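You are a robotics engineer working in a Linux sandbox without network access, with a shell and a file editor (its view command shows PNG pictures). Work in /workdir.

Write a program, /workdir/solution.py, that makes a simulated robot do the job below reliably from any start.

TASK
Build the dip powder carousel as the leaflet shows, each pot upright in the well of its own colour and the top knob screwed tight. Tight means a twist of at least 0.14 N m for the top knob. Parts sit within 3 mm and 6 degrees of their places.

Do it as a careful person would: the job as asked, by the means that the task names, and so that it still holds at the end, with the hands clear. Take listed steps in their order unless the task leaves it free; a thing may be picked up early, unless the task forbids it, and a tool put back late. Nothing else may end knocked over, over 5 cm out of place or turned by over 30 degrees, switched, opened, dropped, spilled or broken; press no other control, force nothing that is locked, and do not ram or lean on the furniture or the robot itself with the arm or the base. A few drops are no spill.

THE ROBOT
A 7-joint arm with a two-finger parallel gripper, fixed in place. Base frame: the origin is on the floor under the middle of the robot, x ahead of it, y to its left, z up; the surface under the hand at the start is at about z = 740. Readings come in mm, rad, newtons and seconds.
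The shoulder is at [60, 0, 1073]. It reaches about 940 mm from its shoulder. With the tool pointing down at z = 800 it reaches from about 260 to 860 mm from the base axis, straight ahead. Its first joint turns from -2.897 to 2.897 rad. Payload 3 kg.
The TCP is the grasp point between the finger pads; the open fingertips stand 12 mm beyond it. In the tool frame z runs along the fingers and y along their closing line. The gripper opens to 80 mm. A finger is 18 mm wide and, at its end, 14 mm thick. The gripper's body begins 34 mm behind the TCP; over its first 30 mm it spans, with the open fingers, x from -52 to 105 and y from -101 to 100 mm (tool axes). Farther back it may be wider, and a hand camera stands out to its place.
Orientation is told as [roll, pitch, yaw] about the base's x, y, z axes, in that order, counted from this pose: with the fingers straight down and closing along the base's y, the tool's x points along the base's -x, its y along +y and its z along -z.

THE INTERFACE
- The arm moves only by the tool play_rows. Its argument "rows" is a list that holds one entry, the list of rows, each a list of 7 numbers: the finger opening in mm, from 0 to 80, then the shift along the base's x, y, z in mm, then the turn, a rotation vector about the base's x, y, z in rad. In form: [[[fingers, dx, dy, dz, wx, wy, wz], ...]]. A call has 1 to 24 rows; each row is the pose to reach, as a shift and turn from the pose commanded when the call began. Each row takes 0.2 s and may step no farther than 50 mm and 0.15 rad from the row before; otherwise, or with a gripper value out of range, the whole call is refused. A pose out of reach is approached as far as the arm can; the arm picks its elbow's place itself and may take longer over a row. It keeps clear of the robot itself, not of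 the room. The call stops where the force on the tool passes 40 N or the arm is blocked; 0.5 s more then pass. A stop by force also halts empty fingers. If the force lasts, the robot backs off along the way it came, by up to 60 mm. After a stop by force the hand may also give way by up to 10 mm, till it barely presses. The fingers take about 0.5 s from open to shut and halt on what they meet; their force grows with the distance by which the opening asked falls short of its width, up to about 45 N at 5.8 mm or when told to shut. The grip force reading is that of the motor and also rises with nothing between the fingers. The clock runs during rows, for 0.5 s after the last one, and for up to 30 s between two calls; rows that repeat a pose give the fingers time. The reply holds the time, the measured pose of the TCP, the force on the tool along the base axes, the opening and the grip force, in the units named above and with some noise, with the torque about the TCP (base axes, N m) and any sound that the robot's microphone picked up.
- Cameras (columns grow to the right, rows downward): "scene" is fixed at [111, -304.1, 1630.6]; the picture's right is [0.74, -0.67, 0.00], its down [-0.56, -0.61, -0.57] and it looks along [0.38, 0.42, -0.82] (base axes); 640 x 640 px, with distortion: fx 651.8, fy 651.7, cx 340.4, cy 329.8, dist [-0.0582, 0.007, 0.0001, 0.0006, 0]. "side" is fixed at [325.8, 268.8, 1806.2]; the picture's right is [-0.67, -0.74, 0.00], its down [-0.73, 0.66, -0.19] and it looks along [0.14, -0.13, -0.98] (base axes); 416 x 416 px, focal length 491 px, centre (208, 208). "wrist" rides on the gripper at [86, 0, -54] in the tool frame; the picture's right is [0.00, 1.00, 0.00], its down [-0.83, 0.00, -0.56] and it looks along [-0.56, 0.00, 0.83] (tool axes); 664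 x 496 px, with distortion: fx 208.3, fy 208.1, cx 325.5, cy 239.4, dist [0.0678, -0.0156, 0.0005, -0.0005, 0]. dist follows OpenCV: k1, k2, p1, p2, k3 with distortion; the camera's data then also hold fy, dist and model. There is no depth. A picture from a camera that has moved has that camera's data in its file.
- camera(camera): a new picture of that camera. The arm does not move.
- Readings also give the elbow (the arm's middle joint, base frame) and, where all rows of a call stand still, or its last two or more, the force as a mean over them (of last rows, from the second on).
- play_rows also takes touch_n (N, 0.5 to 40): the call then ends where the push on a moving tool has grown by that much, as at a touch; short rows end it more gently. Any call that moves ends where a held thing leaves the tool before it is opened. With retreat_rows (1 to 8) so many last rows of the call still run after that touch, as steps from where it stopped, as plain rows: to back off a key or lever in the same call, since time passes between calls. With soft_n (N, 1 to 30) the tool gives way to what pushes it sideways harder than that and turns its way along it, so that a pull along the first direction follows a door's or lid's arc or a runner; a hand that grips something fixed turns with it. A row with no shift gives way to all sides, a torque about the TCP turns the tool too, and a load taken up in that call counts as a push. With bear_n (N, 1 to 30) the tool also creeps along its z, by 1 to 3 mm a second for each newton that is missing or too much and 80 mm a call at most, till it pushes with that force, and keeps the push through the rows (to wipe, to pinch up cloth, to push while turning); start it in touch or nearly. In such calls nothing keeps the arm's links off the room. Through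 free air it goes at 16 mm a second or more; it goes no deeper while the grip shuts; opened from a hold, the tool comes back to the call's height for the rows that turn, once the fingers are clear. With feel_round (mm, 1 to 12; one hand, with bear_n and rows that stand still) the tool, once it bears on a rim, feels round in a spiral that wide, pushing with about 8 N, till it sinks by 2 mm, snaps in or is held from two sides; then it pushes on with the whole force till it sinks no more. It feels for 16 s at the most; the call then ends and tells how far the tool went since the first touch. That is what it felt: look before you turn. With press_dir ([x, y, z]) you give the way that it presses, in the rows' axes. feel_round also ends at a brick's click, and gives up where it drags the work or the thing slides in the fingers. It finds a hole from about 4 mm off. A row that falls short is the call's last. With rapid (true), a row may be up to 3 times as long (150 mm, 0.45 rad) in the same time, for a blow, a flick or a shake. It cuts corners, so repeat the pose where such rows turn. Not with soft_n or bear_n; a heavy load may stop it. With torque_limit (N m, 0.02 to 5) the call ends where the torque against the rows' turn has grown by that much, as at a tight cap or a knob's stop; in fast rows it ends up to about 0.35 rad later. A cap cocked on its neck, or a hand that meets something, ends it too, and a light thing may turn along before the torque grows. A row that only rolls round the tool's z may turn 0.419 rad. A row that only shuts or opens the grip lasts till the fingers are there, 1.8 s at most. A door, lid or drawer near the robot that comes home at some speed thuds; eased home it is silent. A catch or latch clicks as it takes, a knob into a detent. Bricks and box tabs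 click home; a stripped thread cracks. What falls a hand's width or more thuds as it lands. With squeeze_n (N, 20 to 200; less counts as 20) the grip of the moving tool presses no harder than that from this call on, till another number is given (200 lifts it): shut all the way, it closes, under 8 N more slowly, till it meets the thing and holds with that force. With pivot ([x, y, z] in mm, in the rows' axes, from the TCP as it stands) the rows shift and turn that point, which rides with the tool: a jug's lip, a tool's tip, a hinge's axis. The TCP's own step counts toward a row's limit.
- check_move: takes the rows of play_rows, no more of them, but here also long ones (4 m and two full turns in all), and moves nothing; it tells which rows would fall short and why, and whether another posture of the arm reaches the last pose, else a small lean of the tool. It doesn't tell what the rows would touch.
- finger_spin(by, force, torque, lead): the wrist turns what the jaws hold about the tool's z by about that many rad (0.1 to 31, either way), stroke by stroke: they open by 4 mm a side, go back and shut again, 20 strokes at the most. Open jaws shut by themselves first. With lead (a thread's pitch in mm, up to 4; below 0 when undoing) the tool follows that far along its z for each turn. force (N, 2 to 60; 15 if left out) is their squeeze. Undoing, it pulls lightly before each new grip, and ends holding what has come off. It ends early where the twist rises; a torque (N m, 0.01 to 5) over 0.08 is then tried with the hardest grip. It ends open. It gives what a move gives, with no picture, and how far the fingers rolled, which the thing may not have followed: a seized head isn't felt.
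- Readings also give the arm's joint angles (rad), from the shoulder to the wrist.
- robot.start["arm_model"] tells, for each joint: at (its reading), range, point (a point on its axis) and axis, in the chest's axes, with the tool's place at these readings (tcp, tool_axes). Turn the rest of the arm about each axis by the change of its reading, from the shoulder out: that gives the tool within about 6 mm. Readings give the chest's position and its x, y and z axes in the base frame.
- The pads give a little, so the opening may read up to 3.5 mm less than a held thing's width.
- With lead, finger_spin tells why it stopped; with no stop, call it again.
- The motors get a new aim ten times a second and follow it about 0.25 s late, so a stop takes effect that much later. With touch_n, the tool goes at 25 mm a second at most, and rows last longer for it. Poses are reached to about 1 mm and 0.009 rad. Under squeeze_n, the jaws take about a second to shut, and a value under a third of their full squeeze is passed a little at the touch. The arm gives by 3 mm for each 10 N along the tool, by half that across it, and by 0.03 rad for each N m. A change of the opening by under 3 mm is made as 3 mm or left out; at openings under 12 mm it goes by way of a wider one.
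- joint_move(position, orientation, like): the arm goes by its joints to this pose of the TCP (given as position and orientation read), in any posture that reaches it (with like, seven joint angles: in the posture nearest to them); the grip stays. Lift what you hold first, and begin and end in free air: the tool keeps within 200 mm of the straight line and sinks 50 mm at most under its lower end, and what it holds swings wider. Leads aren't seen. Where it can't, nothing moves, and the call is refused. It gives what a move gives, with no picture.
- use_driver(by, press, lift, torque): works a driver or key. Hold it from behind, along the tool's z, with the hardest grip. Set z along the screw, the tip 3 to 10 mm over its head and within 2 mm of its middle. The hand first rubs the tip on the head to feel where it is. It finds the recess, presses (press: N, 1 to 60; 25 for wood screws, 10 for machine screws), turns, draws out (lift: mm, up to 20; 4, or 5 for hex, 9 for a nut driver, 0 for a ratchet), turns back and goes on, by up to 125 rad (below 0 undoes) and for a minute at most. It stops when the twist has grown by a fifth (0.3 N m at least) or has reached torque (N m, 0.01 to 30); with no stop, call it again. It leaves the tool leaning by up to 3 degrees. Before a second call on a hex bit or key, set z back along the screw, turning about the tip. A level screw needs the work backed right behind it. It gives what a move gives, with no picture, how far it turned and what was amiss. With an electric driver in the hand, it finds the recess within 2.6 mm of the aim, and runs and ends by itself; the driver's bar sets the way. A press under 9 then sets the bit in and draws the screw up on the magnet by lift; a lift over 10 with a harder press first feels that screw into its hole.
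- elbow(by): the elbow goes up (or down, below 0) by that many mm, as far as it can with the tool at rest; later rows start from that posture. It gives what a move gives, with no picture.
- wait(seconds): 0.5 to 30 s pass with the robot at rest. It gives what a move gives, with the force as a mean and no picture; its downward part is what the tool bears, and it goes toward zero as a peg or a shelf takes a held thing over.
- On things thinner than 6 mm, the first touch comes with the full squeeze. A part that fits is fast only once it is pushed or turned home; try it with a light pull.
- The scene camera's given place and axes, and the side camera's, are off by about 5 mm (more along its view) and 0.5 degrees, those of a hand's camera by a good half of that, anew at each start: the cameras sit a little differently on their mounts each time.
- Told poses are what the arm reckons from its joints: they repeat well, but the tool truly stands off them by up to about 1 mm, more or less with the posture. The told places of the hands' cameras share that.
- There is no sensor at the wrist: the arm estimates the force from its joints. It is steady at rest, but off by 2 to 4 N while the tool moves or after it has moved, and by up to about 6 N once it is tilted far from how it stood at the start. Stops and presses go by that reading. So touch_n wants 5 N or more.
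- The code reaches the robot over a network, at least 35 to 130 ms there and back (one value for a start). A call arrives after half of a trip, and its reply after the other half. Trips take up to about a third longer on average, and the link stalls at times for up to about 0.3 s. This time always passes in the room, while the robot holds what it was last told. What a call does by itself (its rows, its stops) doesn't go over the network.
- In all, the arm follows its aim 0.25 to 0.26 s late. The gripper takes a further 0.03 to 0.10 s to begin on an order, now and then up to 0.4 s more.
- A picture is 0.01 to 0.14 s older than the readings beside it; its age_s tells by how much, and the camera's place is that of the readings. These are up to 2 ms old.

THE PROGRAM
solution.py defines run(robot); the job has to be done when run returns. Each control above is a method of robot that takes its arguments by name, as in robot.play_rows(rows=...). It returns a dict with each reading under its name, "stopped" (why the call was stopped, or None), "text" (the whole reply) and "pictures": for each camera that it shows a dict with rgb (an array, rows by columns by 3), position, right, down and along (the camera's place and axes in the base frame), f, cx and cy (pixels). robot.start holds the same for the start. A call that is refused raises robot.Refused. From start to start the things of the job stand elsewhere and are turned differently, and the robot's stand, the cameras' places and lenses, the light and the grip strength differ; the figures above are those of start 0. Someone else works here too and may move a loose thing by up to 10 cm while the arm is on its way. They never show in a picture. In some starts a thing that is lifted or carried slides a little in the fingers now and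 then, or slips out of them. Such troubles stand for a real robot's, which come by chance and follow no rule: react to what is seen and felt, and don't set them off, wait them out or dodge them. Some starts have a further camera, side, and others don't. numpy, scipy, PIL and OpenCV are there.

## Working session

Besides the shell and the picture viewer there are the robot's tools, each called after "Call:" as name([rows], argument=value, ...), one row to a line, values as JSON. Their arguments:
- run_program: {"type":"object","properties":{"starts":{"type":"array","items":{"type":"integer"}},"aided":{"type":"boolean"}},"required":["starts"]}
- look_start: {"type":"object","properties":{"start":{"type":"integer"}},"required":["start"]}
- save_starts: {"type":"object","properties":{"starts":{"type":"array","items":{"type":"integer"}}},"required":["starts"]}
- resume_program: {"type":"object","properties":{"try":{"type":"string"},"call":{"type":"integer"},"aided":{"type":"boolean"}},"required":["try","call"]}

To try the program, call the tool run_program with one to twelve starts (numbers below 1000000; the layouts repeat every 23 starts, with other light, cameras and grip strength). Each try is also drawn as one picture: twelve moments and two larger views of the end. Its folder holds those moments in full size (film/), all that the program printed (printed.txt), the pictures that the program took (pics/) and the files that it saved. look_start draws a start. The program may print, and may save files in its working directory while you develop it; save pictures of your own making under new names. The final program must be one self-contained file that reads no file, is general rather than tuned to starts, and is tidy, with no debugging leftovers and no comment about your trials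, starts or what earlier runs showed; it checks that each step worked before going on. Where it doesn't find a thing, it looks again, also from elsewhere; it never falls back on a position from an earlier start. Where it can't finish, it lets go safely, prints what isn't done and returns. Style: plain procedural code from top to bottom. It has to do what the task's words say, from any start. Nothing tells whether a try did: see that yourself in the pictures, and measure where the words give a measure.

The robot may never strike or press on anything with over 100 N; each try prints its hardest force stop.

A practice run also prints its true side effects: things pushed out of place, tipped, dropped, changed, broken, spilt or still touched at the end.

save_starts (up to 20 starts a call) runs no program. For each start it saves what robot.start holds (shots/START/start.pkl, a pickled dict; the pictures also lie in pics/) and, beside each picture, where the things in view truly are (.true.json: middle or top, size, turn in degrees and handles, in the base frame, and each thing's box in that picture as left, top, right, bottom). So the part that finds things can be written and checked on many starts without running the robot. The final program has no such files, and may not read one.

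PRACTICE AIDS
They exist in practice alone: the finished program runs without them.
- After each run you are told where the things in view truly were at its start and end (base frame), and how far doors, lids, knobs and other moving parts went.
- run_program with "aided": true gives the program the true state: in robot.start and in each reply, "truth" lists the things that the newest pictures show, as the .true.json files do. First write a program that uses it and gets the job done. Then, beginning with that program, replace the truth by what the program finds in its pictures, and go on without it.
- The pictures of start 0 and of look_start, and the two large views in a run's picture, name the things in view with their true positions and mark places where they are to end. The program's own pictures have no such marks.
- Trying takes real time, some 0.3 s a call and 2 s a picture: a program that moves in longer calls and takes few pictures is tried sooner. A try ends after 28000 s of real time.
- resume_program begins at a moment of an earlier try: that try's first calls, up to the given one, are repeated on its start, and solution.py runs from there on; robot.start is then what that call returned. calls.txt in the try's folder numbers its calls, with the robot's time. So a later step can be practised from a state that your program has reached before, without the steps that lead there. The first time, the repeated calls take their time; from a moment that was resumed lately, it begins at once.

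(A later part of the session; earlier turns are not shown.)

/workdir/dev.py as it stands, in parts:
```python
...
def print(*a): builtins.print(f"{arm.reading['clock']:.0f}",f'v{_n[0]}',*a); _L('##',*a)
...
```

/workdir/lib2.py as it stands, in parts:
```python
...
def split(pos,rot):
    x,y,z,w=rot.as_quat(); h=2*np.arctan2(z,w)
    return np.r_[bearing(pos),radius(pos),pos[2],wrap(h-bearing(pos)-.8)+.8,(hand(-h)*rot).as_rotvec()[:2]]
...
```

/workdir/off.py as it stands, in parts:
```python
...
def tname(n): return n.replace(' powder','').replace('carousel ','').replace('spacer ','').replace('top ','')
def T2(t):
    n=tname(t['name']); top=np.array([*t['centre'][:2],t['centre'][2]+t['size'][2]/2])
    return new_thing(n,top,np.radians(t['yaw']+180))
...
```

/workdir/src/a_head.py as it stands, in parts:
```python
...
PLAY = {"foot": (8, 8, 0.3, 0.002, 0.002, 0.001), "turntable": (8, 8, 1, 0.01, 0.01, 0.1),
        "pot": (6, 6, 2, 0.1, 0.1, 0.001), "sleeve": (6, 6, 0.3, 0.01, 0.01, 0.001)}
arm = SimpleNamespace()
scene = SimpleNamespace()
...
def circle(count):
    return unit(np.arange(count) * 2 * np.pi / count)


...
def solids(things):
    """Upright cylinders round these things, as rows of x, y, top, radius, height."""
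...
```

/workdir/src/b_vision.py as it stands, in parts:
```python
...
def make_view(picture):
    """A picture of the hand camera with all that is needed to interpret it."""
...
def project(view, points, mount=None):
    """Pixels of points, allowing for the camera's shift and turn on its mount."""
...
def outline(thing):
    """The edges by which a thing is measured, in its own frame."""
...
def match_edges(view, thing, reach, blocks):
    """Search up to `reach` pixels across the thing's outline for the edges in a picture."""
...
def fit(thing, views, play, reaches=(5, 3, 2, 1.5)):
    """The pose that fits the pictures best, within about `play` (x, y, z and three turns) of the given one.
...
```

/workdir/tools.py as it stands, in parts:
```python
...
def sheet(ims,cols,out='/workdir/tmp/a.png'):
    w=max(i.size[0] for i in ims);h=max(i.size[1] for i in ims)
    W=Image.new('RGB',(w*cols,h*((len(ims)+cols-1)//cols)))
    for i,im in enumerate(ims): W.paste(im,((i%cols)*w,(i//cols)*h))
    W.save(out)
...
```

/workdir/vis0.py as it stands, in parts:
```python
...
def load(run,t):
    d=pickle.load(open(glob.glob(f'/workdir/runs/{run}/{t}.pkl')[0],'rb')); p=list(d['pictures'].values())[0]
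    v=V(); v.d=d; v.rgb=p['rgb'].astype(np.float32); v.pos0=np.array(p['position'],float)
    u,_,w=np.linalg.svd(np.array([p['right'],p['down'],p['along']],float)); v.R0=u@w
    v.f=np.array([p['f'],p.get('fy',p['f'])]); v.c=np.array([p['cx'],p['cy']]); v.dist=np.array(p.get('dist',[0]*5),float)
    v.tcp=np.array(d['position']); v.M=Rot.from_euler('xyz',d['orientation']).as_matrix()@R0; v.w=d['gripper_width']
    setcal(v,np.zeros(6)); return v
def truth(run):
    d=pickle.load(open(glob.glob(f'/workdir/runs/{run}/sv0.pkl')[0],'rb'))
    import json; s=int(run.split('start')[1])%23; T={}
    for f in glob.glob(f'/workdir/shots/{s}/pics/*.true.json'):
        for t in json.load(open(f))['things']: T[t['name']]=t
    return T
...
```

```bash
cd /workdir && cat src/e_job.py dev.py
```

```text
# ---------------------------------------------------------------- keeping track of the things

def top_part():
    """The part by which the carousel is seen from above."""
    return scene.things[next(name for name in ("teal turntable", "white turntable", "foot") if name in scene.done)]


def search(part, views, middle, half):
    return find_foot(views, middle, half) if part.kind == "foot" else find_turntable(part, views, middle, half)


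def move_carousel(part):
    """Take over the place and the spin measured for the carousel's top part."""
    scene.things[part.name].turn = turned(heading_of(part.turn))
    for name in scene.done & set(SEATED):
        scene.things[name].top = at_height(part.top, SEATED[name])


def find_carousel(views):
    """Measure the carousel in these pictures; if it has been moved, look round for it."""
    part = measure(top_part(), views)
    for side in (0, -1, 1):
        if part is None:
            middle = top_part().top
            heading = bearing(middle) + 0.9 * side
            behind = 80 * unit(heading) + (170 * side * unit(heading + np.pi / 2) if arm.held and arm.held.kind == "turntable" else 0)
            pose = [at_height(middle + share * behind, 1000) for share in (1, 0.5, 0, -1)]
            travel(next(place for place in pose if reachable(place, turned(heading))), turned(heading))
            part = search(top_part(), [look()], middle, 200)
    require(part, "the carousel is not to be seen")
    move_carousel(part)


def look_around():
    """Pictures of the whole work area, from somewhat different places each time."""
    change = (0, 1, -1)[scene.surveys % 3]
    scene.surveys += 1
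    inner, outer = max(scene.distance - 50 + 40 * change, 400), min(scene.distance + 160 + 40 * change, 730)
    stops = [(angle, inner, -0.2) for angle in (-0.65, -0.22, 0.22, 0.65)]
    stops += [(angle, outer, -0.05) for angle in (0.7, 0.42, 0.14, -0.14, -0.45)]
    views = []
    arm.opening = 80
    for angle, distance, lean in stops:
        angle += scene.middle + 0.15 * change
        travel(at_height(SHOULDER + distance * unit(angle), 1020), turned(angle, lean))
        views.append(look())
    return views


def take_stock(views):
    """Find the carousel, the leaflet and every loose part in pictures of the whole area."""
    middle = SHOULDER + 550 * unit(scene.middle)
    part = search(top_part(), views, middle, 600)
    require(part, "the carousel is not to be seen")
    move_carousel(part)
    scene.things = {name: thing for name, thing in scene.things.items() if name in scene.done}
    found = [find_turntable(new_thing(name, (TABLE + 33) * UP), views, middle, 600) for name in WELLS if name not in scene.done]
    scene.things.update({thing.name: thing for thing in found if thing})
    loose = [f"{colour} pot" for colour in COLOURS if f"{colour} pot" not in scene.done]
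    scene.things.update({pot.name: pot for pot in find_pots(views, loose)})
    scene.leaflet = find_leaflet(views) or scene.leaflet
    require(scene.leaflet, "the leaflet is not to be seen")
    scene.things.update({thing.name: thing for thing in find_copper(views, middle, 600) if thing.name not in scene.done})


def check_surroundings(view):
    """Make sure that the things in plain sight still stand where they were."""
    for thing in [top_part()] + [thing for thing in scene.things.values() if thing.name not in scene.done]:
        others = solids(other for other in scene.things.values() if other is not thing and other.name not in scene.done)
        plain = in_sight(view, thing.top + SIZE[thing.kind][0] * circle(12), others).all()
        if plain and span(thing.top - view.eye) < 220 and measure(thing, [view]) is None:
            scene.stale = True
            raise RuntimeError(f"the {thing.name} is not where it was")


def calibrate():
    """Look at a loose turntable from several sides to learn how the camera sits on the hand."""
    turntable = scene.things.get("white turntable")
    require(turntable, "the white turntable is not to be seen")
    turntable = new_thing(turntable.name, at_height(turntable.top, TABLE + 32), heading_of(turntable.turn))
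    matches = []
    for twist, height in ((-1.3, 960), (-0.4, 850), (0.5, CLEAR_HEIGHT), (1.4, 850), (2.3, 960)):
        place, turn = at_height(turntable.top, height), turned(bearing(turntable.top) + twist)
        if reachable(place, turn) and clearance(place + turn.apply(hand_points(80)), None) > 15:
            travel(at_height(place, max(height, CLEAR_HEIGHT)), turn)
            approach(place, turn)
            found = best_fit([turntable], [look()], [10, 10, 3, 0.01, 0.01, 0.1])
            require(found, "the white turntable is not where it was")
            matches += found.matches
    require(len(matches) > 2, "there is no room to look at the white turntable")
    mount, error = solve_mount(turntable, matches)
    require(error < 0.3, "the pictures of the white turntable do not agree")
    scene.mount = mount


def survey():
    views = look_around()
    if not scene.spots:
        balance(views)
        take_stock(views)
        calibrate()
    take_stock(views)
    scene.spots += [thing.top for thing in scene.things.values() if thing.kind == "turntable" and thing.name not in scene.done]
    scene.stale = False


# ---------------------------------------------------------------- taking and putting down

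def grip_pose(thing, heading, lean, cost=0.0):
    """The hand pose for a grip, tilted along with a thing that stands on the mat's edge."""
    tilted = tilt_of(thing.turn) > 0.4 * (MAT - TABLE) / SIZE[thing.kind][0]
    tilt = thing.turn * turned(-heading_of(thing.turn)) if tilted else turned(0)
    return SimpleNamespace(place=thing.top - GRIP[thing.kind].depth * tilt.apply(UP), turn=tilt * turned(heading, lean),
                           axis=tilt.apply(UP), heading=heading, lean=lean, cost=cost)


def put_pose(top, heading, load, cost=0.0):
    """The hand pose that holds the load upright with its top at a place."""
    turn = turned(heading, load.lean)
    return SimpleNamespace(place=top - turn.apply(load.top), turn=turn, cost=cost)


def nominal_load(kind, lean):
    return SimpleNamespace(top=turned(0, lean).inv().apply(GRIP[kind].depth * UP), lean=lean)


def close_on(thing, lean):
    grip = GRIP[thing.kind]
    set_fingers(grip.shut, squeeze_n=grip.force)
    if not grips(thing.kind):
        set_fingers(grip.shut)
    require(grips(thing.kind), "the fingers did not get hold of it")
    arm.held = copy(scene.things.pop(thing.name))
    arm.held.top = arm.turn.inv().apply(thing.top - arm.place) * [1, 0, 1]
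    arm.held.turn, arm.held.lean = arm.turn.inv() * thing.turn, lean


def take(name, leans, fits):
    """Grip a loose thing and lift it. `fits(heading, lean)` tells whether a grip will do for setting it in."""
    thing, grip = scene.things[name], GRIP[scene.things[name].kind]
    ways = [grip_pose(thing, heading, lean, abs(twist) + 8 * abs(lean) + 30 * (not fits(heading, lean)))
            for twist in np.radians(np.arange(-100, 191, 10)) for heading in [bearing(thing.top) + twist] for lean in leans]
    pose = roomiest(ways, grip.open, name)
    require(pose, "there is no room to grip it")
    arm.opening = grip.open
    travel(at_height(pose.place, CLEAR_HEIGHT), pose.turn)
    views = [look()]
    check_surroundings(views[0])
    for _ in range(2):
        found = measure(thing, views[-1:]) and measure(thing, views)
        scene.stale = not found
        require(found, "it is not where it was")
        thing = scene.things[name] = found
        pose = roomiest([grip_pose(thing, pose.heading, pose.lean)], grip.open, name)
        require(pose, "the grip has to be chosen anew")
        approach(pose.place + 30 * pose.axis, pose.turn)
        if len(views) == 1:
            views.append(look())
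    scene.stale = True
    approach(pose.place, pose.turn)
    close_on(thing, pose.lean)
    require(glide(arm.place + 12 * pose.axis, arm.turn, 4), "it does not come off")
    rise()
    scene.stale = False
    return fits(pose.heading, pose.lean)


def release(opening=None):
    thing, arm.held = held_thing(), None
    scene.things[thing.name] = thing
    set_fingers(opening or GRIP[thing.kind].open)
    return thing


def set_aside():
    """Stand the held thing on the bare table where a turntable lay at first."""
    kind = arm.held.kind
    height = TABLE + SIZE[kind][1]
    spots = [spot + offset for spot in scene.spots for offset in [0 * UP, *(45 * circle(8) if kind != "turntable" else [])]]
    poses = []
    for spot in spots:
        room = clearance(at_height(spot, TABLE + 30)[None], None)
        poses += [put_pose(at_height(spot, height), bearing(spot) + twist, arm.held, abs(twist + 0.6) - min(room, 100) / 10 + span(spot - SHOULDER) / 300)
                  for twist in np.arange(-1.4, 3.2, 0.4)]
    pose = roomiest(poses, GRIP[kind].open, None)
    require(pose, "there is no room to put it down")
    travel(at_height(pose.place, CLEAR_HEIGHT), pose.turn)
    require(creep(pose.place + 20 * UP, pose.turn), "the spot to put it down is taken")
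    settle(pose.place + 20 * UP, pose.turn)
    require(not creep(pose.place - 9 * UP, pose.turn, 2), "the table is not to be felt")
    thing = release()
    scene.things[thing.name] = new_thing(thing.name, at_height(thing.top, height), heading_of(thing.turn))


def carry_over(goal):
    """Bring the load above the pose that `goal()` gives, looking whether the carousel has stayed put."""
    for _ in range(4):
        pose = goal()
        require(pose, "there is no room to set it in")
        travel(at_height(pose.place, CLEAR_HEIGHT), pose.turn)
        find_carousel([look()])
        if goal() and span(goal().place - arm.place) < 6:
            return goal()
    raise RuntimeError("the carousel does not stay put")


def feel_for_hole(reach):
    arm.opening = GRIP[arm.held.kind].shut
    play([(arm.place, arm.turn)] * 2, bear_n=6, feel_round=reach, press_dir=[0, 0, -1])


# ---------------------------------------------------------------- the steps of the leaflet

def slide_onto_post(pose, name):
    """Lower a turntable or the sleeve over the post till it is seated or the palm meets the post's tip."""
    height = SIZE[arm.held.kind][1]
    stop = max(pose.place[2], SEATED["foot"] - 34)
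    start = at_height(pose.place, pose.place[2] + SEATED["foot"] + 12 + height - SEATED[name])
    approach(start, pose.turn)
    for _ in range(3):
        if creep(at_height(arm.place, stop + 6), pose.turn, 3):
            require(not creep(at_height(arm.place, stop - 5), pose.turn, 1.5), "the post is not to be felt")
        if arm.place[2] > stop + 12:
            feel_for_hole(5)
        if arm.place[2] < stop + 12:
            release()
            return
    raise RuntimeError("it does not go over the post")


def add_to_carousel(name, yaw=0.0):
    scene.things[name] = new_thing(name, at_height(scene.things["foot"].top, SEATED[name]), yaw)
    scene.done.add(name)


def front_angle():
    """Where the lower well that is filled next has to be, as seen from the post."""
    return bearing(scene.things["foot"].top) + np.radians(150)


def fit_turntable(name):
    yaw = front_angle() if name == "white turntable" else heading_of(scene.things["white turntable"].turn)
    change = yaw - heading_of(scene.things[name].turn)

    def goal(heading, load):
        return put_pose(at_height(scene.things["foot"].top, SEATED[name]), heading, load)

    def fits(heading, lean):
        pose = goal(heading + change, nominal_load("turntable", lean))
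        return reachable(at_height(pose.place, 830), pose.turn) and abs(wrap(heading + change - bearing(pose.place) - 0.6)) < 2.2

    require(take(name, (0, 0.15, 0.3), fits), "it has to be gripped another way")
    post = scene.things["foot"].top
    side = np.sign(wrap(bearing(arm.place) - bearing(post)))
    heading = bearing(post) + 0.7 * side
    travel(at_height(post + 80 * unit(heading) + 170 * side * unit(heading + np.pi / 2), 980), turned(heading, arm.held.lean))
    find_carousel([look()])
    pose = goal(yaw - heading_of(turned(0, arm.held.lean) * arm.held.turn), arm.held)
    travel(at_height(pose.place, CLEAR_HEIGHT + 10), pose.turn)
    slide_onto_post(pose, name)
    scene.stale = True
    add_to_carousel(name, yaw)
    rise()
    view = look()
    find_carousel([view])
    seated = best_fit([top_part()], [view], [8, 8, 8, 0.05, 0.05, 0.1])
    require(seated and abs(seated.top[2] - SEATED[name]) < 3, "it has not come down on its seat")
    scene.stale = False


def fit_pot(name):
    colour = name.split()[0]
    turntable = top_part()
    lower = turntable.name == "white turntable"

    def goal(load):
        top = well(turntable, colour) + SIZE["pot"][1] * UP
        headings = bearing(turntable.top, top) + (np.array([0, -0.15, 0.15]) if lower else np.arange(4) * np.pi / 2)
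        costs = 10 * abs(headings - headings[0]) if lower else abs(wrap(headings - bearing(top)))
        return roomiest([put_pose(top, heading, load, cost) for heading, cost in zip(headings, costs)], RELEASE_OPENING, name)

    leans = (-0.35, -0.2, 0, 0.1, 0.21, 0.3)
    usable = [lean for lean in leans if goal(nominal_load("pot", lean))]
    require(usable, "its well cannot be reached")
    require(take(name, leans, lambda heading, lean: lean in usable), "it has to be gripped another way")
    for _ in range(3):
        pose = carry_over(lambda: goal(arm.held))
        approach(pose.place + 42 * UP, pose.turn)
        find_carousel([look()])
        pose = goal(arm.held)
        if pose and np.linalg.norm(pose.place + 42 * UP - arm.place) < 4:
            break
    else:
        raise RuntimeError("the carousel does not stay put")
    approach(pose.place + 20 * UP, pose.turn)
    require(not creep(pose.place - 5 * UP, pose.turn, 2), "the well's floor is not to be felt")
    if arm.place[2] > pose.place[2] + 4:
        feel_for_hole(4)
    following = [other for other in WELLS[turntable.name] if other not in turntable.filled + [colour]]
    if lower and following:
        spin_turntable(turntable, wrap(front_angle() - bearing(well(turntable, following[0]), turntable.top)))
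    pot = release(RELEASE_OPENING)
    views = []
    for height in (arm.place[2] + 30, CLEAR_HEIGHT):
        require(glide(at_height(arm.place, height), arm.turn, 10), "the hand is caught")
        views.append(look())
    pot = measure(pot, views)
    scene.stale = not pot
    require(pot, "it is not to be seen in its well")
    scene.things[name] = pot
    find_carousel(views[1:])
    offset = pot.top - well(turntable, colour) - SIZE["pot"][1] * UP
    require(span(offset) < 2.8 and abs(offset[2]) < 2.5 and tilt_of(pot.turn) < 0.09, "it does not sit in its well")
    del scene.things[name]
    turntable.filled = turntable.filled + [colour]
    scene.done.add(name)


def spin_turntable(turntable, angle):
    """Turn the turntable by the pot that is still held in its well, and end with that pot in the well's middle."""
    slack = np.sign(angle) * 2.2 / WELL_CIRCLE
    eased = (1 - np.cos(np.linspace(0, np.pi, 20))) / 2
    axis, place, turn = turntable.top * FLAT, arm.place + UP, arm.turn
    angles = np.r_[eased * (angle + slack), angle + slack, angle, angle]
    require(play([(axis + turned(part).apply(place - axis), turned(part) * turn) for part in angles], touch_n=12), "the turntable does not turn")
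    turntable.turn = turned(angle) * turntable.turn


def fit_sleeve(name):
    take(name, (-0.3, -0.15, 0, 0.15, 0.3), lambda heading, lean: True)

    def goal():
        post = scene.things["foot"].top
        return put_pose(at_height(post, SEATED[name]), bearing(post), arm.held)

    slide_onto_post(carry_over(goal), name)
    add_to_carousel(name)
    rise()


def fit_knob(name):
    take(name, (-0.3, -0.15, 0, 0.15, 0.3), lambda heading, lean: True)
    set_aside()
    knob = scene.things[name]
    across = [grip_pose(knob, heading_of(arm.turn) + side * np.pi / 2, 0) for side in (1, -1)]
    knob.top = at_height(arm.place + arm.turn.apply(0 * UP), TABLE + 20)
    pose = roomiest(across, GRIP["knob"].open, name)
    require(pose, "there is no room to grip it")
    approach(arm.place + 35 * UP, arm.turn)
    require(glide(pose.place + 35 * UP, pose.turn), "something is in the way")
    settle(pose.place + 35 * UP, pose.turn)
    found = measure(knob, [look()])
    scene.stale = True
    require(found, "it is not where it was")
    approach(pose.place, pose.turn)
    close_on(knob, 0)
    arm.held.top = arm.held.top * UP
    rise()
    scene.stale = False

    def goal():
        post = scene.things["foot"].top
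        return put_pose(at_height(post, SEATED["foot"] + 20), bearing(post), arm.held)

    pose = carry_over(goal)
    approach(pose.place + 10 * UP, pose.turn)
    require(not creep(pose.place - 8 * UP, pose.turn, 1.5), "the post is not to be felt")
    if arm.place[2] > pose.place[2] - 1.5:
        feel_for_hole(4)
    require(arm.place[2] < pose.place[2] - 1, "it does not go onto the thread")
    arm.held, turns = None, 0
    for _ in range(8):
        read(arm.robot.finger_spin(by=12.6, force=15, torque=0.22, lead=1.25))
        turns += arm.reading["fingers rolled"] / (2 * np.pi)
        arm.opening = 44
        if "torque" in (arm.reading["stopped"] or ""):
            break
        require(glide(at_height(arm.place, 875), pose.turn), "the hand is caught")
    else:
        raise RuntimeError("it does not get tight")
    add_to_carousel(name)
    rise()


def steps():
    """The leaflet's steps, each as the part's name and the way to fit it."""
    order = []
    for turntable, closing in zip(WELLS, (("sleeve", fit_sleeve), ("knob", fit_knob))):
        order += [(turntable, fit_turntable), *((f"{colour} pot", fit_pot) for colour in WELLS[turntable]), closing]
    return order


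def free_hand():
    """Put down what the hand holds and get it clear of everything."""
    if arm.held:
        set_aside()
    set_fingers(max(arm.opening, min(arm.reading["gripper_width"] + 8, 80)))
    rise()


def begin(robot):
    arm.robot, arm.held, arm.opening = robot, None, 80
    read(robot.start)
    camera = robot.start["pictures"]["scene"]
    aim = camera["position"] + np.array(camera["along"]) * (TABLE - camera["position"][2]) / camera["along"][2]
    scene.middle, scene.distance = bearing(aim), span(aim - SHOULDER)
    scene.white, scene.mount = np.ones(3, np.float32), np.zeros(6)
    scene.things, scene.done = {"foot": new_thing("foot", SEATED["foot"] * UP)}, {"foot"}
    scene.leaflet, scene.spots, scene.surveys, scene.stale = None, [], 0, True


def run(robot):
    begin(robot)
    for name, fit_part in steps():
        for _ in range(7):
            try:
                if scene.stale or name not in scene.things:
                    survey()
                require(name in scene.things, "it is not to be seen")
                fit_part(name)
                break
            except (RuntimeError, robot.Refused) as trouble:
                print(f"{name}: {trouble}")
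                free_hand()
        else:
            print("Not done:", ", ".join(name for name, _ in steps() if name not in scene.done))
            return
    print("The carousel is built.")


import pickle, sys, builtins
_n=[0]; _T={}; _log=open('log.txt','w')
def _tn(n): return n.replace(' powder','').replace('carousel ','').replace('spacer ','').replace('top ','')
def _L(*a): builtins.print(f"{arm.reading['clock']:.0f}",*a,file=_log,flush=True)
def print(*a): builtins.print(f"{arm.reading['clock']:.0f}",f'v{_n[0]}',*a); _L('##',*a)
np.set_printoptions(precision=1,suppress=True,linewidth=200)
def look():
    r=arm.robot.camera(camera="wrist"); _n[0]+=1
    pickle.dump({**arm.reading,**r,'state':(dict(vars(scene),things={k:_strip(t) for k,t in scene.things.items()}),arm.held and _strip(arm.held))},open(f'v{_n[0]}.pkl','wb'))
    _T.clear(); _T.update({_tn(t['name']):t for t in r.get('truth',[])})
    s=''
    if arm.held and arm.held.name in _T:
        t=_T[arm.held.name]; h=held_thing(); c=h.top-h.turn.apply(UP)*SIZE[h.kind][1]/2
        s=f"held err {turned(-heading_of(arm.turn)).apply(t['centre']-c)} tilt {t['tilt']}"
    _L('look',_n[0],arm.place,s)
    return make_view(r["pictures"]["wrist"])
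def _strip(t):
    t=copy(t); t.matches=None; return t
_read=read
def read(r):
    if r.get('stopped') or 'sound' in r['text'] or 'thud' in r['text']:
        arm.reading=r; _L('stop',r['position'],r['contact_force'],r['gripper_width'],r['grip_force'],str(r['stopped'])[:60],[l for l in r['text'].split('\n') if 'sound' in l or 'went' in l or 'thud' in l])
    _read(r)
def _wrap(f,after=None):
    def g(*a,**k):
        _L('>',f.__name__,*[x for x in a if isinstance(x,(str,float,int))]); o=f(*a,**k)
        if after: after(o,*a)
        return o
    return g
def _cmp(th):
    t=_T.get(th.name)
    if t: _L('  ',th.name,'err',th.top-th.turn.apply(UP)*SIZE[th.kind][1]/2-t['centre'],'tilt',round(np.degrees(tilt_of(th.turn))),t['tilt'],'yaw',round(np.degrees(wrap(heading_of(th.turn)-np.radians(t['yaw']+180))),1) if th.kind=='turntable' else '','sup',round(getattr(th,'support',0),2))
_co=close_on
def close_on(th,lean):
    _cmp(th); _L('   grip twist',round(np.degrees(wrap(heading_of(arm.turn)-bearing(arm.place)))),'lean',lean,'q',np.array(arm.reading['joint angles'])); _co(th,lean); _L('   width',arm.reading['gripper_width'],arm.reading['grip_force'])
move_carousel=(lambda f:lambda p:(_cmp(p),f(p))[1])(move_carousel)
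for _f in 'survey calibrate fit_turntable fit_pot fit_sleeve fit_knob set_aside feel_for_hole spin_turntable release'.split(): globals()[_f]=_wrap(globals()[_f])
```

```bash
cd /workdir && ls runs | tail -8; ls runs/017_start0 | grep -v pkl; grep -n -v "look" runs/017_start0/log.txt | cut -c1-170 | head -150
```

```text
015_start0
016_start46
016_start47
016_start50
016_start52
016_start54
016_start55
017_start0
calls.txt
film
film.png
log.txt
pics
printed.txt
solution.py
1:0 > survey
11:22    foot err [-1.7 -0.6  5.8] tilt 1 0 yaw  sup 0.98
12:22 > calibrate
18:76    foot err [-0.4  0.4  0.8] tilt 0 0 yaw  sup 0.94
19:76 > fit_turntable white turntable
22:114    white turntable err [-0.5  0.6 -0.1] tilt 0 0 yaw 0.1 sup 1.0
23:114    grip twist 0 lean 0 q [-0.3  0.3 -0.1  2.8  0.2  0.1 -0.2]
24:115    width 25.7 44.8
26:121    foot err [1.2 1.5 0.3] tilt 0 0 yaw  sup 0.9
27:132 stop [535.4, 54.3, 877.4] [-1.1, -1.2, -2.7] 25.7 45.2 stopped in row 11: the force on the tool changed by as much  []
28:132 > feel_for_hole 5
29:145 stop [534.5, 54.2, 829.9] [-1.0, -1.9, -0.1] 25.7 45.2 stopped in row 2: it sank and bears again, or is held from t ['the tool went since the first touch: [-0.9, 0
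30:145 > release
32:149    white turntable err [-0.6  0.2  0.1] tilt 0 0 yaw -0.5 sup 1.0
33:149 > fit_pot purple pot
36:166    purple pot err [-0.3  0.6  0. ] tilt 1 0 yaw  sup 0.92
37:166    grip twist 0 lean 0.1 q [ 0.5  0.4  0.1  2.6 -0.4  0.1  0.3]
38:168    width 38.6 17.0
40:175    white turntable err [-0.5  0.1 -0.2] tilt 0 0 yaw -0.6 sup 1.0
42:180    white turntable err [-0.6 -0.2 -0.1] tilt 0 0 yaw -0.5 sup 1.0
43:185 stop [482.9, 77.5, 791.4] [-0.2, 0.4, 0.7] 38.6 16.8 stopped in row 14: the force on the tool changed by as much  []
44:185 > spin_turntable 1.0493046251768998
45:190 > release 45
48:197    white turntable err [-0.   1.1  0.3] tilt 0 0 yaw -0.3 sup 0.78
49:197 > fit_pot blue pot
52:218    blue pot err [0.2 1.4 1. ] tilt 19 18 yaw  sup 0.83
53:218    grip twist -90 lean 0.1 q [-2.1 -0.6  2.5  2.3  1.3  0.6  0.6]
54:220    width 38.6 17.3
56:227    white turntable err [ 0.1  0.3 -0.2] tilt 0 0 yaw -0.4 sup 0.99
58:234    white turntable err [0.2 1.1 0.6] tilt 0 0 yaw -0.1 sup 1.0
59:242 stop [482.3, 77.9, 791.5] [-0.2, 1.8, 2.1] 38.6 17.2 stopped in row 13: the force on the tool changed by as much  []
60:242 > spin_turntable 1.0434293108677775
61:247 > release 45
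64:253    white turntable err [ 0.5  1.2 -0.4] tilt 0 0 yaw -0.4 sup 0.99
65:253 > fit_pot green pot
68:273    green pot err [-0.6  1.8  1.1] tilt 1 0 yaw  sup 0.95
69:273    grip twist 0 lean 0.1 q [-1.4 -0.6  2.5  2.3  1.   0.4 -0.7]
70:275    width 38.4 16.9
72:284    white turntable err [ 0.7  0.7 -0.4] tilt 0 0 yaw -0.3 sup 0.98
74:291    white turntable err [0.  0.1 0.3] tilt 1 0 yaw 0.0 sup 0.96
75:296 stop [483.8, 78.2, 792.6] [-0.1, -0.8, 0.8] 38.4 17.1 stopped in row 13: the force on the tool changed by as much  []
76:296 > spin_turntable 1.057866647277299
77:301 > release 45
80:307    white turntable err [ 0.3 -0.1  0.1] tilt 0 0 yaw 0.0 sup 0.86
81:307 > fit_pot yellow pot
84:327    yellow pot err [-0.4  0.7 -0.1] tilt 1 0 yaw  sup 0.96
85:327    grip twist 10 lean 0.1 q [ 0.4  0.6  0.2  2.1 -0.2  0.3 -0. ]
86:329    width 38.2 16.4
88:336    white turntable err [ 0.1  0.1 -0.1] tilt 0 0 yaw -0.1 sup 0.99
90:343    white turntable err [-0.4 -0.1  0.1] tilt 0 0 yaw 0.0 sup 0.91
91:348 stop [484.1, 79.0, 791.9] [-0.5, 0.4, 2.1] 38.2 16.8 stopped in row 13: the force on the tool changed by as much  []
92:348 > spin_turntable 1.0750134281477024
93:354 > release 45
96:360    white turntable err [0.  0.9 0.1] tilt 0 0 yaw -0.1 sup 0.91
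97:360 > fit_pot orange pot
100:378    orange pot err [ 0.2  0.9 -0. ] tilt 2 0 yaw  sup 0.78
101:378    grip twist 0 lean 0.1 q [ 0.5  0.3 -0.1  2.8 -1.1 -0.   0.9]
102:380    width 38.6 16.9
104:387    white turntable err [-0.1  0.9  0. ] tilt 0 0 yaw -0.4 sup 0.98
106:394    white turntable err [-0.6  0.4  0. ] tilt 0 0 yaw -0.0 sup 0.91
107:402 stop [483.4, 78.6, 791.3] [-0.5, -0.6, 2.0] 38.6 17.2 stopped in row 13: the force on the tool changed by as much  []
108:402 > spin_turntable 1.0740458273389963
109:407 > release 45
112:413    white turntable err [0.1 0.5 0.2] tilt 0 0 yaw -0.6 sup 0.91
113:413 > fit_pot red pot
116:431    red pot err [ 0.4  0.9 -0.5] tilt 1 0 yaw  sup 0.9
117:431    grip twist 10 lean 0.1 q [-0.1  0.6  0.6  2.4 -1.   0.3  0.5]
118:432    width 37.9 15.5
120:441    white turntable err [-0.7  0.4 -0.1] tilt 0 0 yaw -0.9 sup 0.98
122:448    white turntable err [-1.5 -0.1  0.4] tilt 0 0 yaw -0.8 sup 0.94
123:456 stop [482.6, 77.7, 791.1] [-0.2, 0.4, 1.0] 38.2 16.9 stopped in row 14: the force on the tool changed by as much  []
124:456 > release 45
127:462    white turntable err [-0.2  0.8 -0.1] tilt 0 0 yaw -1.2 sup 0.9
128:462 > fit_sleeve sleeve
131:480    sleeve err [-0.6 -0.   0.4] tilt 0 0 yaw  sup 0.91
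132:480    grip twist 0 lean 0 q [ 0.1  0.7  0.2  1.9 -0.3  0.6  0.2]
133:482    width 21.1 44.5
135:488    white turntable err [-0.6  1.1 -0.4] tilt 0 0 yaw -1.1 sup 0.99
136:495 stop [535.7, 55.0, 875.4] [0.0, 0.0, 0.8] 21.1 44.9 stopped in row 11: the force on the tool changed by as much  []
137:495 > feel_for_hole 5
138:511 stop [533.3, 53.5, 829.6] [-0.2, 0.1, 0.7] 21.1 44.6 stopped in row 2: it sank and bears again, or is held from t ['the tool went since the first touch: [-2.1, -0
139:511 > release
140:514 > fit_turntable teal turntable
143:526 ## teal turntable: it is not where it was
144:529 > survey
154:548    white turntable err [-0.7  1.3 -0.1] tilt 0 0 yaw -0.3 sup 0.98
155:548 > fit_turntable teal turntable
158:577    teal turntable err [-1.   0.5  1.5] tilt 1 0 yaw -0.7 sup 0.76
159:577    grip twist 0 lean 0 q [-0.4  0.4  0.1  2.4 -0.1  0.3  0.1]
160:579    width 25.2 45.1
162:584    white turntable err [ 1.5  1.9 -0.3] tilt 0 0 yaw -0.4 sup 1.0
163:593 stop [534.1, 54.9, 881.3] [-1.0, -1.1, -0.4] 25.0 44.9 stopped in row 10: the force on the tool changed by as much  []
164:593 > feel_for_hole 5
165:598 stop [532.7, 54.0, 850.9] [-1.0, -0.5, -0.7] 25.0 44.4 stopped in row 2: it sank and bears again, or is held from t ['the tool went since the first touch: [-1.3, 
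166:598 > release
168:602    teal turntable err [-0.4  0.7  2. ] tilt 1 0 yaw -0.4 sup 0.76
169:602 > fit_pot black pot
172:622    black pot err [-0.1  0.8  0.5] tilt 12 12 yaw  sup 0.92
173:622    grip twist 0 lean 0 q [ 0.4  0.6  0.4  2.1 -0.6  0.8  0.5]
174:624    width 38.2 16.7
176:631    teal turntable err [-1.1  0.8  1.9] tilt 1 0 yaw -0.5 sup 0.77
178:636    teal turntable err [-0.8  1.1  1.6] tilt 1 0 yaw -0.2 sup 0.72
179:641 stop [530.2, 111.1, 851.6] [-0.4, 0.8, 1.0] 38.2 17.0 stopped in row 13: the force on the tool changed by as much  []
180:641 > release 45
183:646    teal turntable err [-1.5  1.4  1.6] tilt 0 0 yaw -0.8 sup 0.71
184:646 > fit_pot grey pot
187:666    grey pot err [-0.7  0.2  0.4] tilt 1 0 yaw  sup 0.92
188:666    grip twist 0 lean 0 q [ 0.4  0.7  0.3  1.9 -0.4  0.6  0.3]
189:668    width 38.2 16.0
191:676    teal turntable err [-0.9  1.6  0.4] tilt 1 0 yaw -0.5 sup 0.99
193:678    teal turntable err [-0.8  1.7  0. ] tilt 1 0 yaw -0.3 sup 0.98
194:686 stop [580.5, 87.5, 850.7] [-1.0, 0.5, 1.1] 38.2 16.6 stopped in row 14: the force on the tool changed by as much  []
195:686 > release 45
198:691    teal turntable err [-0.2  1.9  0.7] tilt 2 2 yaw -0.2 sup 0.87
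199:691 > fit_pot brown pot
202:708    brown pot err [-0.8  0.8  0.5] tilt 2 0 yaw  sup 0.93
203:708    grip twist -50 lean 0 q [ 0.3  0.4  0.2  2.5 -0.2  0.2  1. ]
204:710    width 38.4 17.0
206:718    teal turntable err [0.2 0.5 2.4] tilt 1 2 yaw -0.5 sup 1.0
208:722    teal turntable err [0.1 0.2 2.2] tilt 1 2 yaw -0.4 sup 0.99
209:728 stop [585.3, 29.0, 851.4] [0.5, 0.3, 2.0] 38.4 17.3 stopped in row 13: the force on the tool changed by as much  []
210:728 > release 45
213:732    teal turntable err [-0.  -0.2  2.1] tilt 1 2 yaw -0.1 sup 0.86
214:732 > fit_pot beige pot
217:750    beige pot err [-0.4  0.8  0.3] tilt 1 0 yaw  sup 0.94
218:750    grip twist 1 lean 0 q [ 0.4  0.3  0.2  2.7 -0.5  0.2  0.3]
219:752    width 38.2 16.5
221:759    teal turntable err [-0.1  0.3  2.1] tilt 1 2 yaw -0.3 sup 1.0
223:764    teal turntable err [-0.1 -0.2  2.3] tilt 1 2 yaw -0.4 sup 0.97
224:772 stop [538.4, -2.1, 852.6] [-0.4, 0.9, 0.4] 38.2 16.9 stopped in row 14: the force on the tool changed by as much  []
225:772 > release 45
228:777    teal turntable err [-0.8  0.5  1.8] tilt 1 1 yaw 0.0 sup 0.87
229:777 > fit_pot pink pot
232:794    pink pot err [-0.   0.8 -0.3] tilt 1 0 yaw  sup 0.95
233:794    grip twist 0 lean 0 q [ 0.3  0.6  0.2  2.2 -0.3  0.4  0.2]
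234:796    width 38.4 16.7
236:804    teal turntable err [-0.7  1.1  1.2] tilt 1 1 yaw -0.4 sup 0.99
238:808    teal turntable err [-0.5  0.8  1.4] tilt 1 1 yaw -0.5 sup 0.99
239:816 stop [486.8, 23.0, 850.6] [-1.8, -0.6, 2.0] 38.4 17.4 stopped in row 14: the force on the tool changed by as much  []
240:816 > release 45
243:821    teal turntable err [-0.2  1.2  0.2] tilt 0 0 yaw -0.1 sup 0.89
244:821 > fit_pot white pot
247:841    white pot err [ 0.9  1.1 -1.1] tilt 3 0 yaw  sup 0.88
248:841    grip twist 0 lean 0 q [ 0.4  0.3  0.1  2.7 -0.2  0.2  0.2]
249:843    width 38.4 16.8
251:849    teal turntable err [-0.1  1.2 -0.2] tilt 1 0 yaw 0.1 sup 0.96
253:853    teal turntable err [0.2 0.7 0.1] tilt 1 0 yaw 0.1 sup 0.92
254:860 stop [483.6, 80.6, 850.4] [-2.0, -0.9, 2.2] 38.4 17.2 stopped in row 14: the force on the tool changed by as much  []
255:860 > release 45
258:865    teal turntable err [ 0.4  0.8 -0.2] tilt 1 0 yaw 0.1 sup 0.89
```

```bash
cd /workdir && grep -n -v "look" runs/017_start0/log.txt | cut -c1-200 | sed -n 151,200p; grep "held err" runs/017_start0/log.txt | cut -c1-100 | awk 'NR%2==0'; grep -n "40 N\|passed" runs/017_start0/calls.txt | head; head -5 runs/017_start0/calls.txt; sed -n 140,146p runs/017_start0/log.txt
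```

```text
259:865 > fit_knob knob
262:883    grip twist 0 lean 0 q [ 0.5  0.8  0.1  1.8 -0.1  0.6  0.1]
263:884    width 29.0 45.3
264:888 > set_aside
265:903 stop [364.8, -133.3, 756.4] [-1.1, -0.7, 0.4] 29.0 44.5 stopped in row 13: the force on the tool changed by as much  []
266:903 > release
268:919    grip twist 56 lean 0 q [-0.4  0.3  0.   2.9 -0.1 -0.  -0.9]
269:921    width 29.0 44.7
271:926    teal turntable err [-0.4  1.1  0.1] tilt 0 0 yaw 0.4 sup 0.97
272:932 stop [533.6, 52.3, 877.7] [-0.5, -6.2, -2.1] 29.0 44.6 stopped in row 10: the force on the tool passed its limit at []
273:1108 stop [533.3, 52.8, 874.9] [1.2, -0.8, -0.4] 44.9 0.2 the twist at the wrist rose to the torque asked for []
274:1110 ## The carousel is built.
175 look 21 [482.5  77.2 915.1] held err [ 0.4 -0.2 -0.1] tilt 1
227 look 27 [482.1  78.5 915. ] held err [ 0.6 -0.  -0.4] tilt 1
284 look 33 [483.8  79.7 914.9] held err [-0.5  0.3 -0.4] tilt 0
336 look 39 [483.7  79.3 915.3] held err [-0.4  0.4 -0.3] tilt 0
387 look 45 [484.5  79.3 914.8] held err [-0.1 -0.  -0.1] tilt 0
441 look 51 [483.2  78.4 915.2] held err [-0.9 -0.6 -0.4] tilt 0
488 look 57 [535.4  54.9 915.2] held err [ 0.2  0.2 -0.6] tilt 0
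631 look 75 [530.1 111.  914.6] held err [-0.6  0.1 -0.8] tilt 1
676 look 81 [579.1  86.8 915.4] held err [-0.  -0.2 -0.9] tilt 1
718 look 87 [584.6  30.7 914.9] held err [ 1.1  0.1 -0.3] tilt 0
759 look 93 [538.9  -3.2 915.3] held err [-0.2  0.2 -0.5] tilt 0
804 look 99 [486.4  22.1 914.7] held err [-0.1 -0.2  0.2] tilt 0
849 look 105 [483.4  81.6 914.8] held err [-0.6  0.6  1.1] tilt 1
1 5.0 s play_rows
2 5.0 s camera
3 7.0 s play_rows
4 7.1 s camera
5 9.1 s play_rows
514 > fit_turntable teal turntable
517 look 58 [ 582.8 -154.5  914.5] 
526 look 59 [ 583.3 -154.1  801.4] 
526 ## teal turntable: it is not where it was
529 > survey
531 look 60 [ 528.   -90.6 1019.9] 
533 look 61 [ 523.5  112.9 1020.1] 
```

View /workdir/runs/017_start0/film.png

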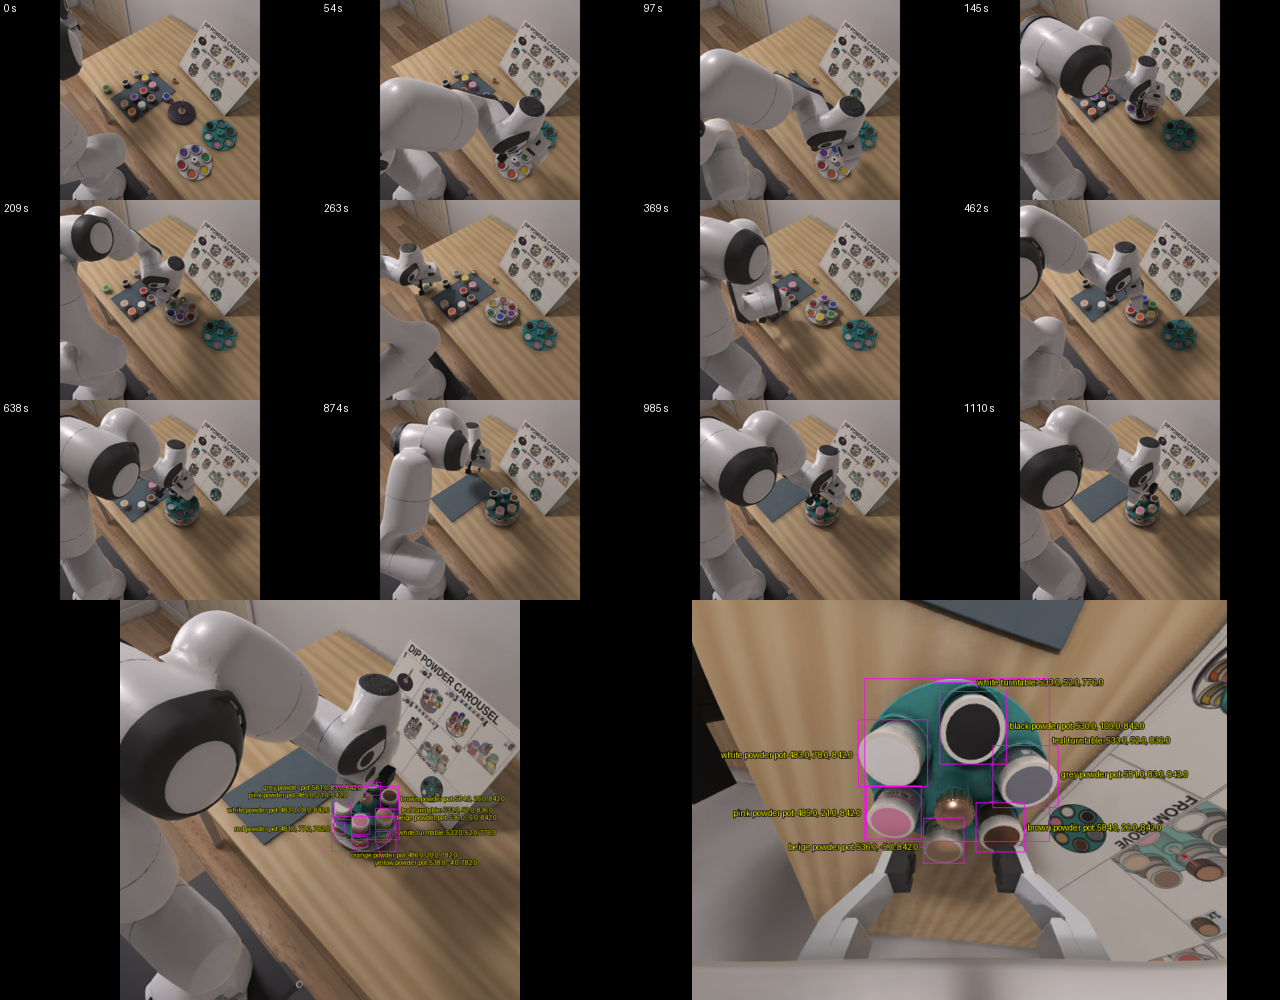

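```bash
cd /workdir && cat off.py tools.py; grep -n "93[0-9]\.[0-9] s" runs/017_start0/calls.txt | head -5; cat runs/017_start0/printed.txt | cut -c1-300 | head
```

```text
import pickle,glob,json,os,time
exec(''.join(open(f).read() for f in sorted(glob.glob('/workdir/src/[a-c]_*.py'))))
np.set_printoptions(precision=2,suppress=True,linewidth=220)
def reset():
    scene.white=np.ones(3,np.float32); scene.mount=np.zeros(6); scene.things={}; scene.done=set(); scene.leaflet=None; arm.held=None
def V(run,t):
    d=pickle.load(open(f'/workdir/runs/{run}/{t}.pkl','rb')); arm.reading=d; arm.place=np.array(d['position'],float); arm.turn=Rotation.from_euler('xyz',d['orientation'])
    v=make_view(d['pictures']['wrist']); v.truth={tname(t['name']):t for t in d['truth']}; return v
def tname(n): return n.replace(' powder','').replace('carousel ','').replace('spacer ','').replace('top ','')
def T2(t):
    n=tname(t['name']); top=np.array([*t['centre'][:2],t['centre'][2]+t['size'][2]/2])
    return new_thing(n,top,np.radians(t['yaw']+180))
def begin(run):
    reset(); vs=[V(run,f'sv{i}') for i in range(4)]; balance(vs); return vs
RUNS=[r.split('/')[-1] for r in sorted(glob.glob('/workdir/runs/006_*')+glob.glob('/workdir/runs/010_*'))]
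def begin16(run):
    reset(); vs=[V(run,f'sv{i}') for i in range(14)]; balance(vs[:9])
    for v in vs[9:]: v.rgb/=scene.white
    scene.middle=(bearing(vs[1].tcp)+bearing(vs[2].tcp))/2
    T={}
    for v in vs: T.update(v.truth)
    return vs[:9],vs[9:],T
R16=[r.split('/')[-1] for r in sorted(glob.glob('/workdir/runs/016_*'))]
from PIL import Image
import pickle,glob,numpy as np
def P(run,t):
    d=pickle.load(open(glob.glob(f'/workdir/runs/{run}*/{t}.pkl')[0],'rb')); return d,list(d['pictures'].values())[0]
def L(run,t): return Image.fromarray(P(run,t)[1]['rgb'])
def sheet(ims,cols,out='/workdir/tmp/a.png'):
    w=max(i.size[0] for i in ims);h=max(i.size[1] for i in ims)
    W=Image.new('RGB',(w*cols,h*((len(ims)+cols-1)//cols)))
    for i,im in enumerate(ims): W.paste(im,((i%cols)*w,(i//cols)*h))
    W.save(out)
import cv2
class Cam:
    def __init__(s,p):
        s.pos=np.array(p['position'],float); s.R=np.array([p['right'],p['down'],p['along']],float)
        u,_,v=np.linalg.svd(s.R); s.R=u@v
        s.K=np.array([[p['f'],0,p['cx']],[0,p.get('fy',p['f']),p['cy']],[0,0,1.]]); s.d=np.array(p.get('dist',[0]*5),float); s.rgb=p['rgb']
    def proj(s,X):
        X=np.asarray(X,float); c=(X-s.pos)@s.R.T; x=c[...,0]/c[...,2]; y=c[...,1]/c[...,2]; r2=x*x+y*y
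        k1,k2,p1,p2,k3=s.d; g=1+k1*r2+k2*r2*r2+k3*r2**3
        xd=x*g+2*p1*x*y+p2*(r2+2*x*x); yd=y*g+p1*(r2+2*y*y)+2*p2*x*y
        return np.stack([s.K[0,0]*xd+s.K[0,2],s.K[1,1]*yd+s.K[1,2]],-1)
    def ray(s,uv):
        uv=np.asarray(uv,float).reshape(-1,1,2)
        n=cv2.undistortPointsIter(uv,s.K,s.d,None,None,(3,50,1e-9)).reshape(-1,2)
        d=np.c_[n,np.ones(len(n))]@s.R; return d/np.linalg.norm(d,axis=1)[:,None]
    def onz(s,uv,z):
        d=s.ray(uv); return s.pos+d*((z-s.pos[2])/d[:,2])[:,None]
    def plane(s,o,ex,ey,w,h,res):
        a=(np.arange(int(w/res))+.5)*res-w/2; b=(np.arange(int(h/res))+.5)*res-h/2
        X=np.array(o,float)+a[None,:,None]*np.array(ex,float)+b[:,None,None]*np.array(ey,float)
        uv=s.proj(X).astype(np.float32)
        return cv2.remap(s.rgb,uv[...,0],uv[...,1],cv2.INTER_CUBIC)
def tri(cs,uvs):
    A=np.zeros((3,3));b=np.zeros(3)
    for c,uv in zip(cs,uvs):
        d=c.ray(uv)[0]; M=np.eye(3)-np.outer(d,d); A+=M; b+=M@c.pos
    return np.linalg.solve(A,b)
def C(run,t): return Cam(P(run,t)[1])
529:529 930.0 s play_rows
530:530 932.4 s play_rows
526 v59 teal turntable: it is not where it was
1110 v112 The carousel is built.
```

```bash
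cd /workdir && cat >> off.py <<'EOF'
def S(run,n,state=True):
    """load view n of a dev run, restoring the program's state"""
    run=glob.glob(f'/workdir/runs/{run}*')[0].split('/')[-1]
    d=pickle.load(open(f'/workdir/runs/{run}/v{n}.pkl','rb'))
    if state: vars(scene).update(d['state'][0])
    arm.held=d['state'][1]
    arm.reading=d; arm.place=np.array(d['position'],float); arm.turn=Rotation.from_euler('xyz',d['orientation'])
    v=make_view(d['pictures']['wrist']); v.truth={tname(t['name']):t for t in d.get('truth',[])}; v.raw=d['pictures']['wrist']['rgb']; return v
def draw(v,things,scale=2,crop=None,reach=3):
    from PIL import Image
    im=cv2.resize(np.ascontiguousarray(v.raw),None,fx=scale,fy=scale,interpolation=cv2.INTER_CUBIC)
    for th in things:
        m=outline(th); px=project(v,th.top+th.turn.apply(m[:,:3]))
        for p in px: cv2.circle(im,tuple(((p+.5)*scale-.5).round().astype(int)),1,(255,255,0),-1)
        mt=match_edges(v,th,reach,solids([th]))
        for p in mt.pixels: cv2.circle(im,tuple(((p+.5)*scale-.5).round().astype(int)),1,(255,0,0),-1)
    im=Image.fromarray(im)
    return im.crop([c*scale for c in crop]) if crop else im
EOF
cat > t9.py <<'EOF'
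from off import *
from tools import sheet
ims=[]
for n in (58,59):
    v=S('017',n); th=scene.things['teal turntable']; t=T2(v.truth['teal turntable'])
    f=fit(th,[v],PLAY['turntable'],(8,5,3,2,1.5)); print(f.top-t.top,f.support,f.sought, th.top-t.top)
    ims.append(draw(v,[t],2,(100,0,560,400)))
sheet(ims,2)
EOF
python t9.py
```

```text
[-1.26  0.39  3.  ] 0.7663043478260869 184 [-2.26  0.31  2.47]
[ 62.59 -10.53   3.27] 0.058333333333333334 120 [ 62.74 -13.61   3.  ]
```

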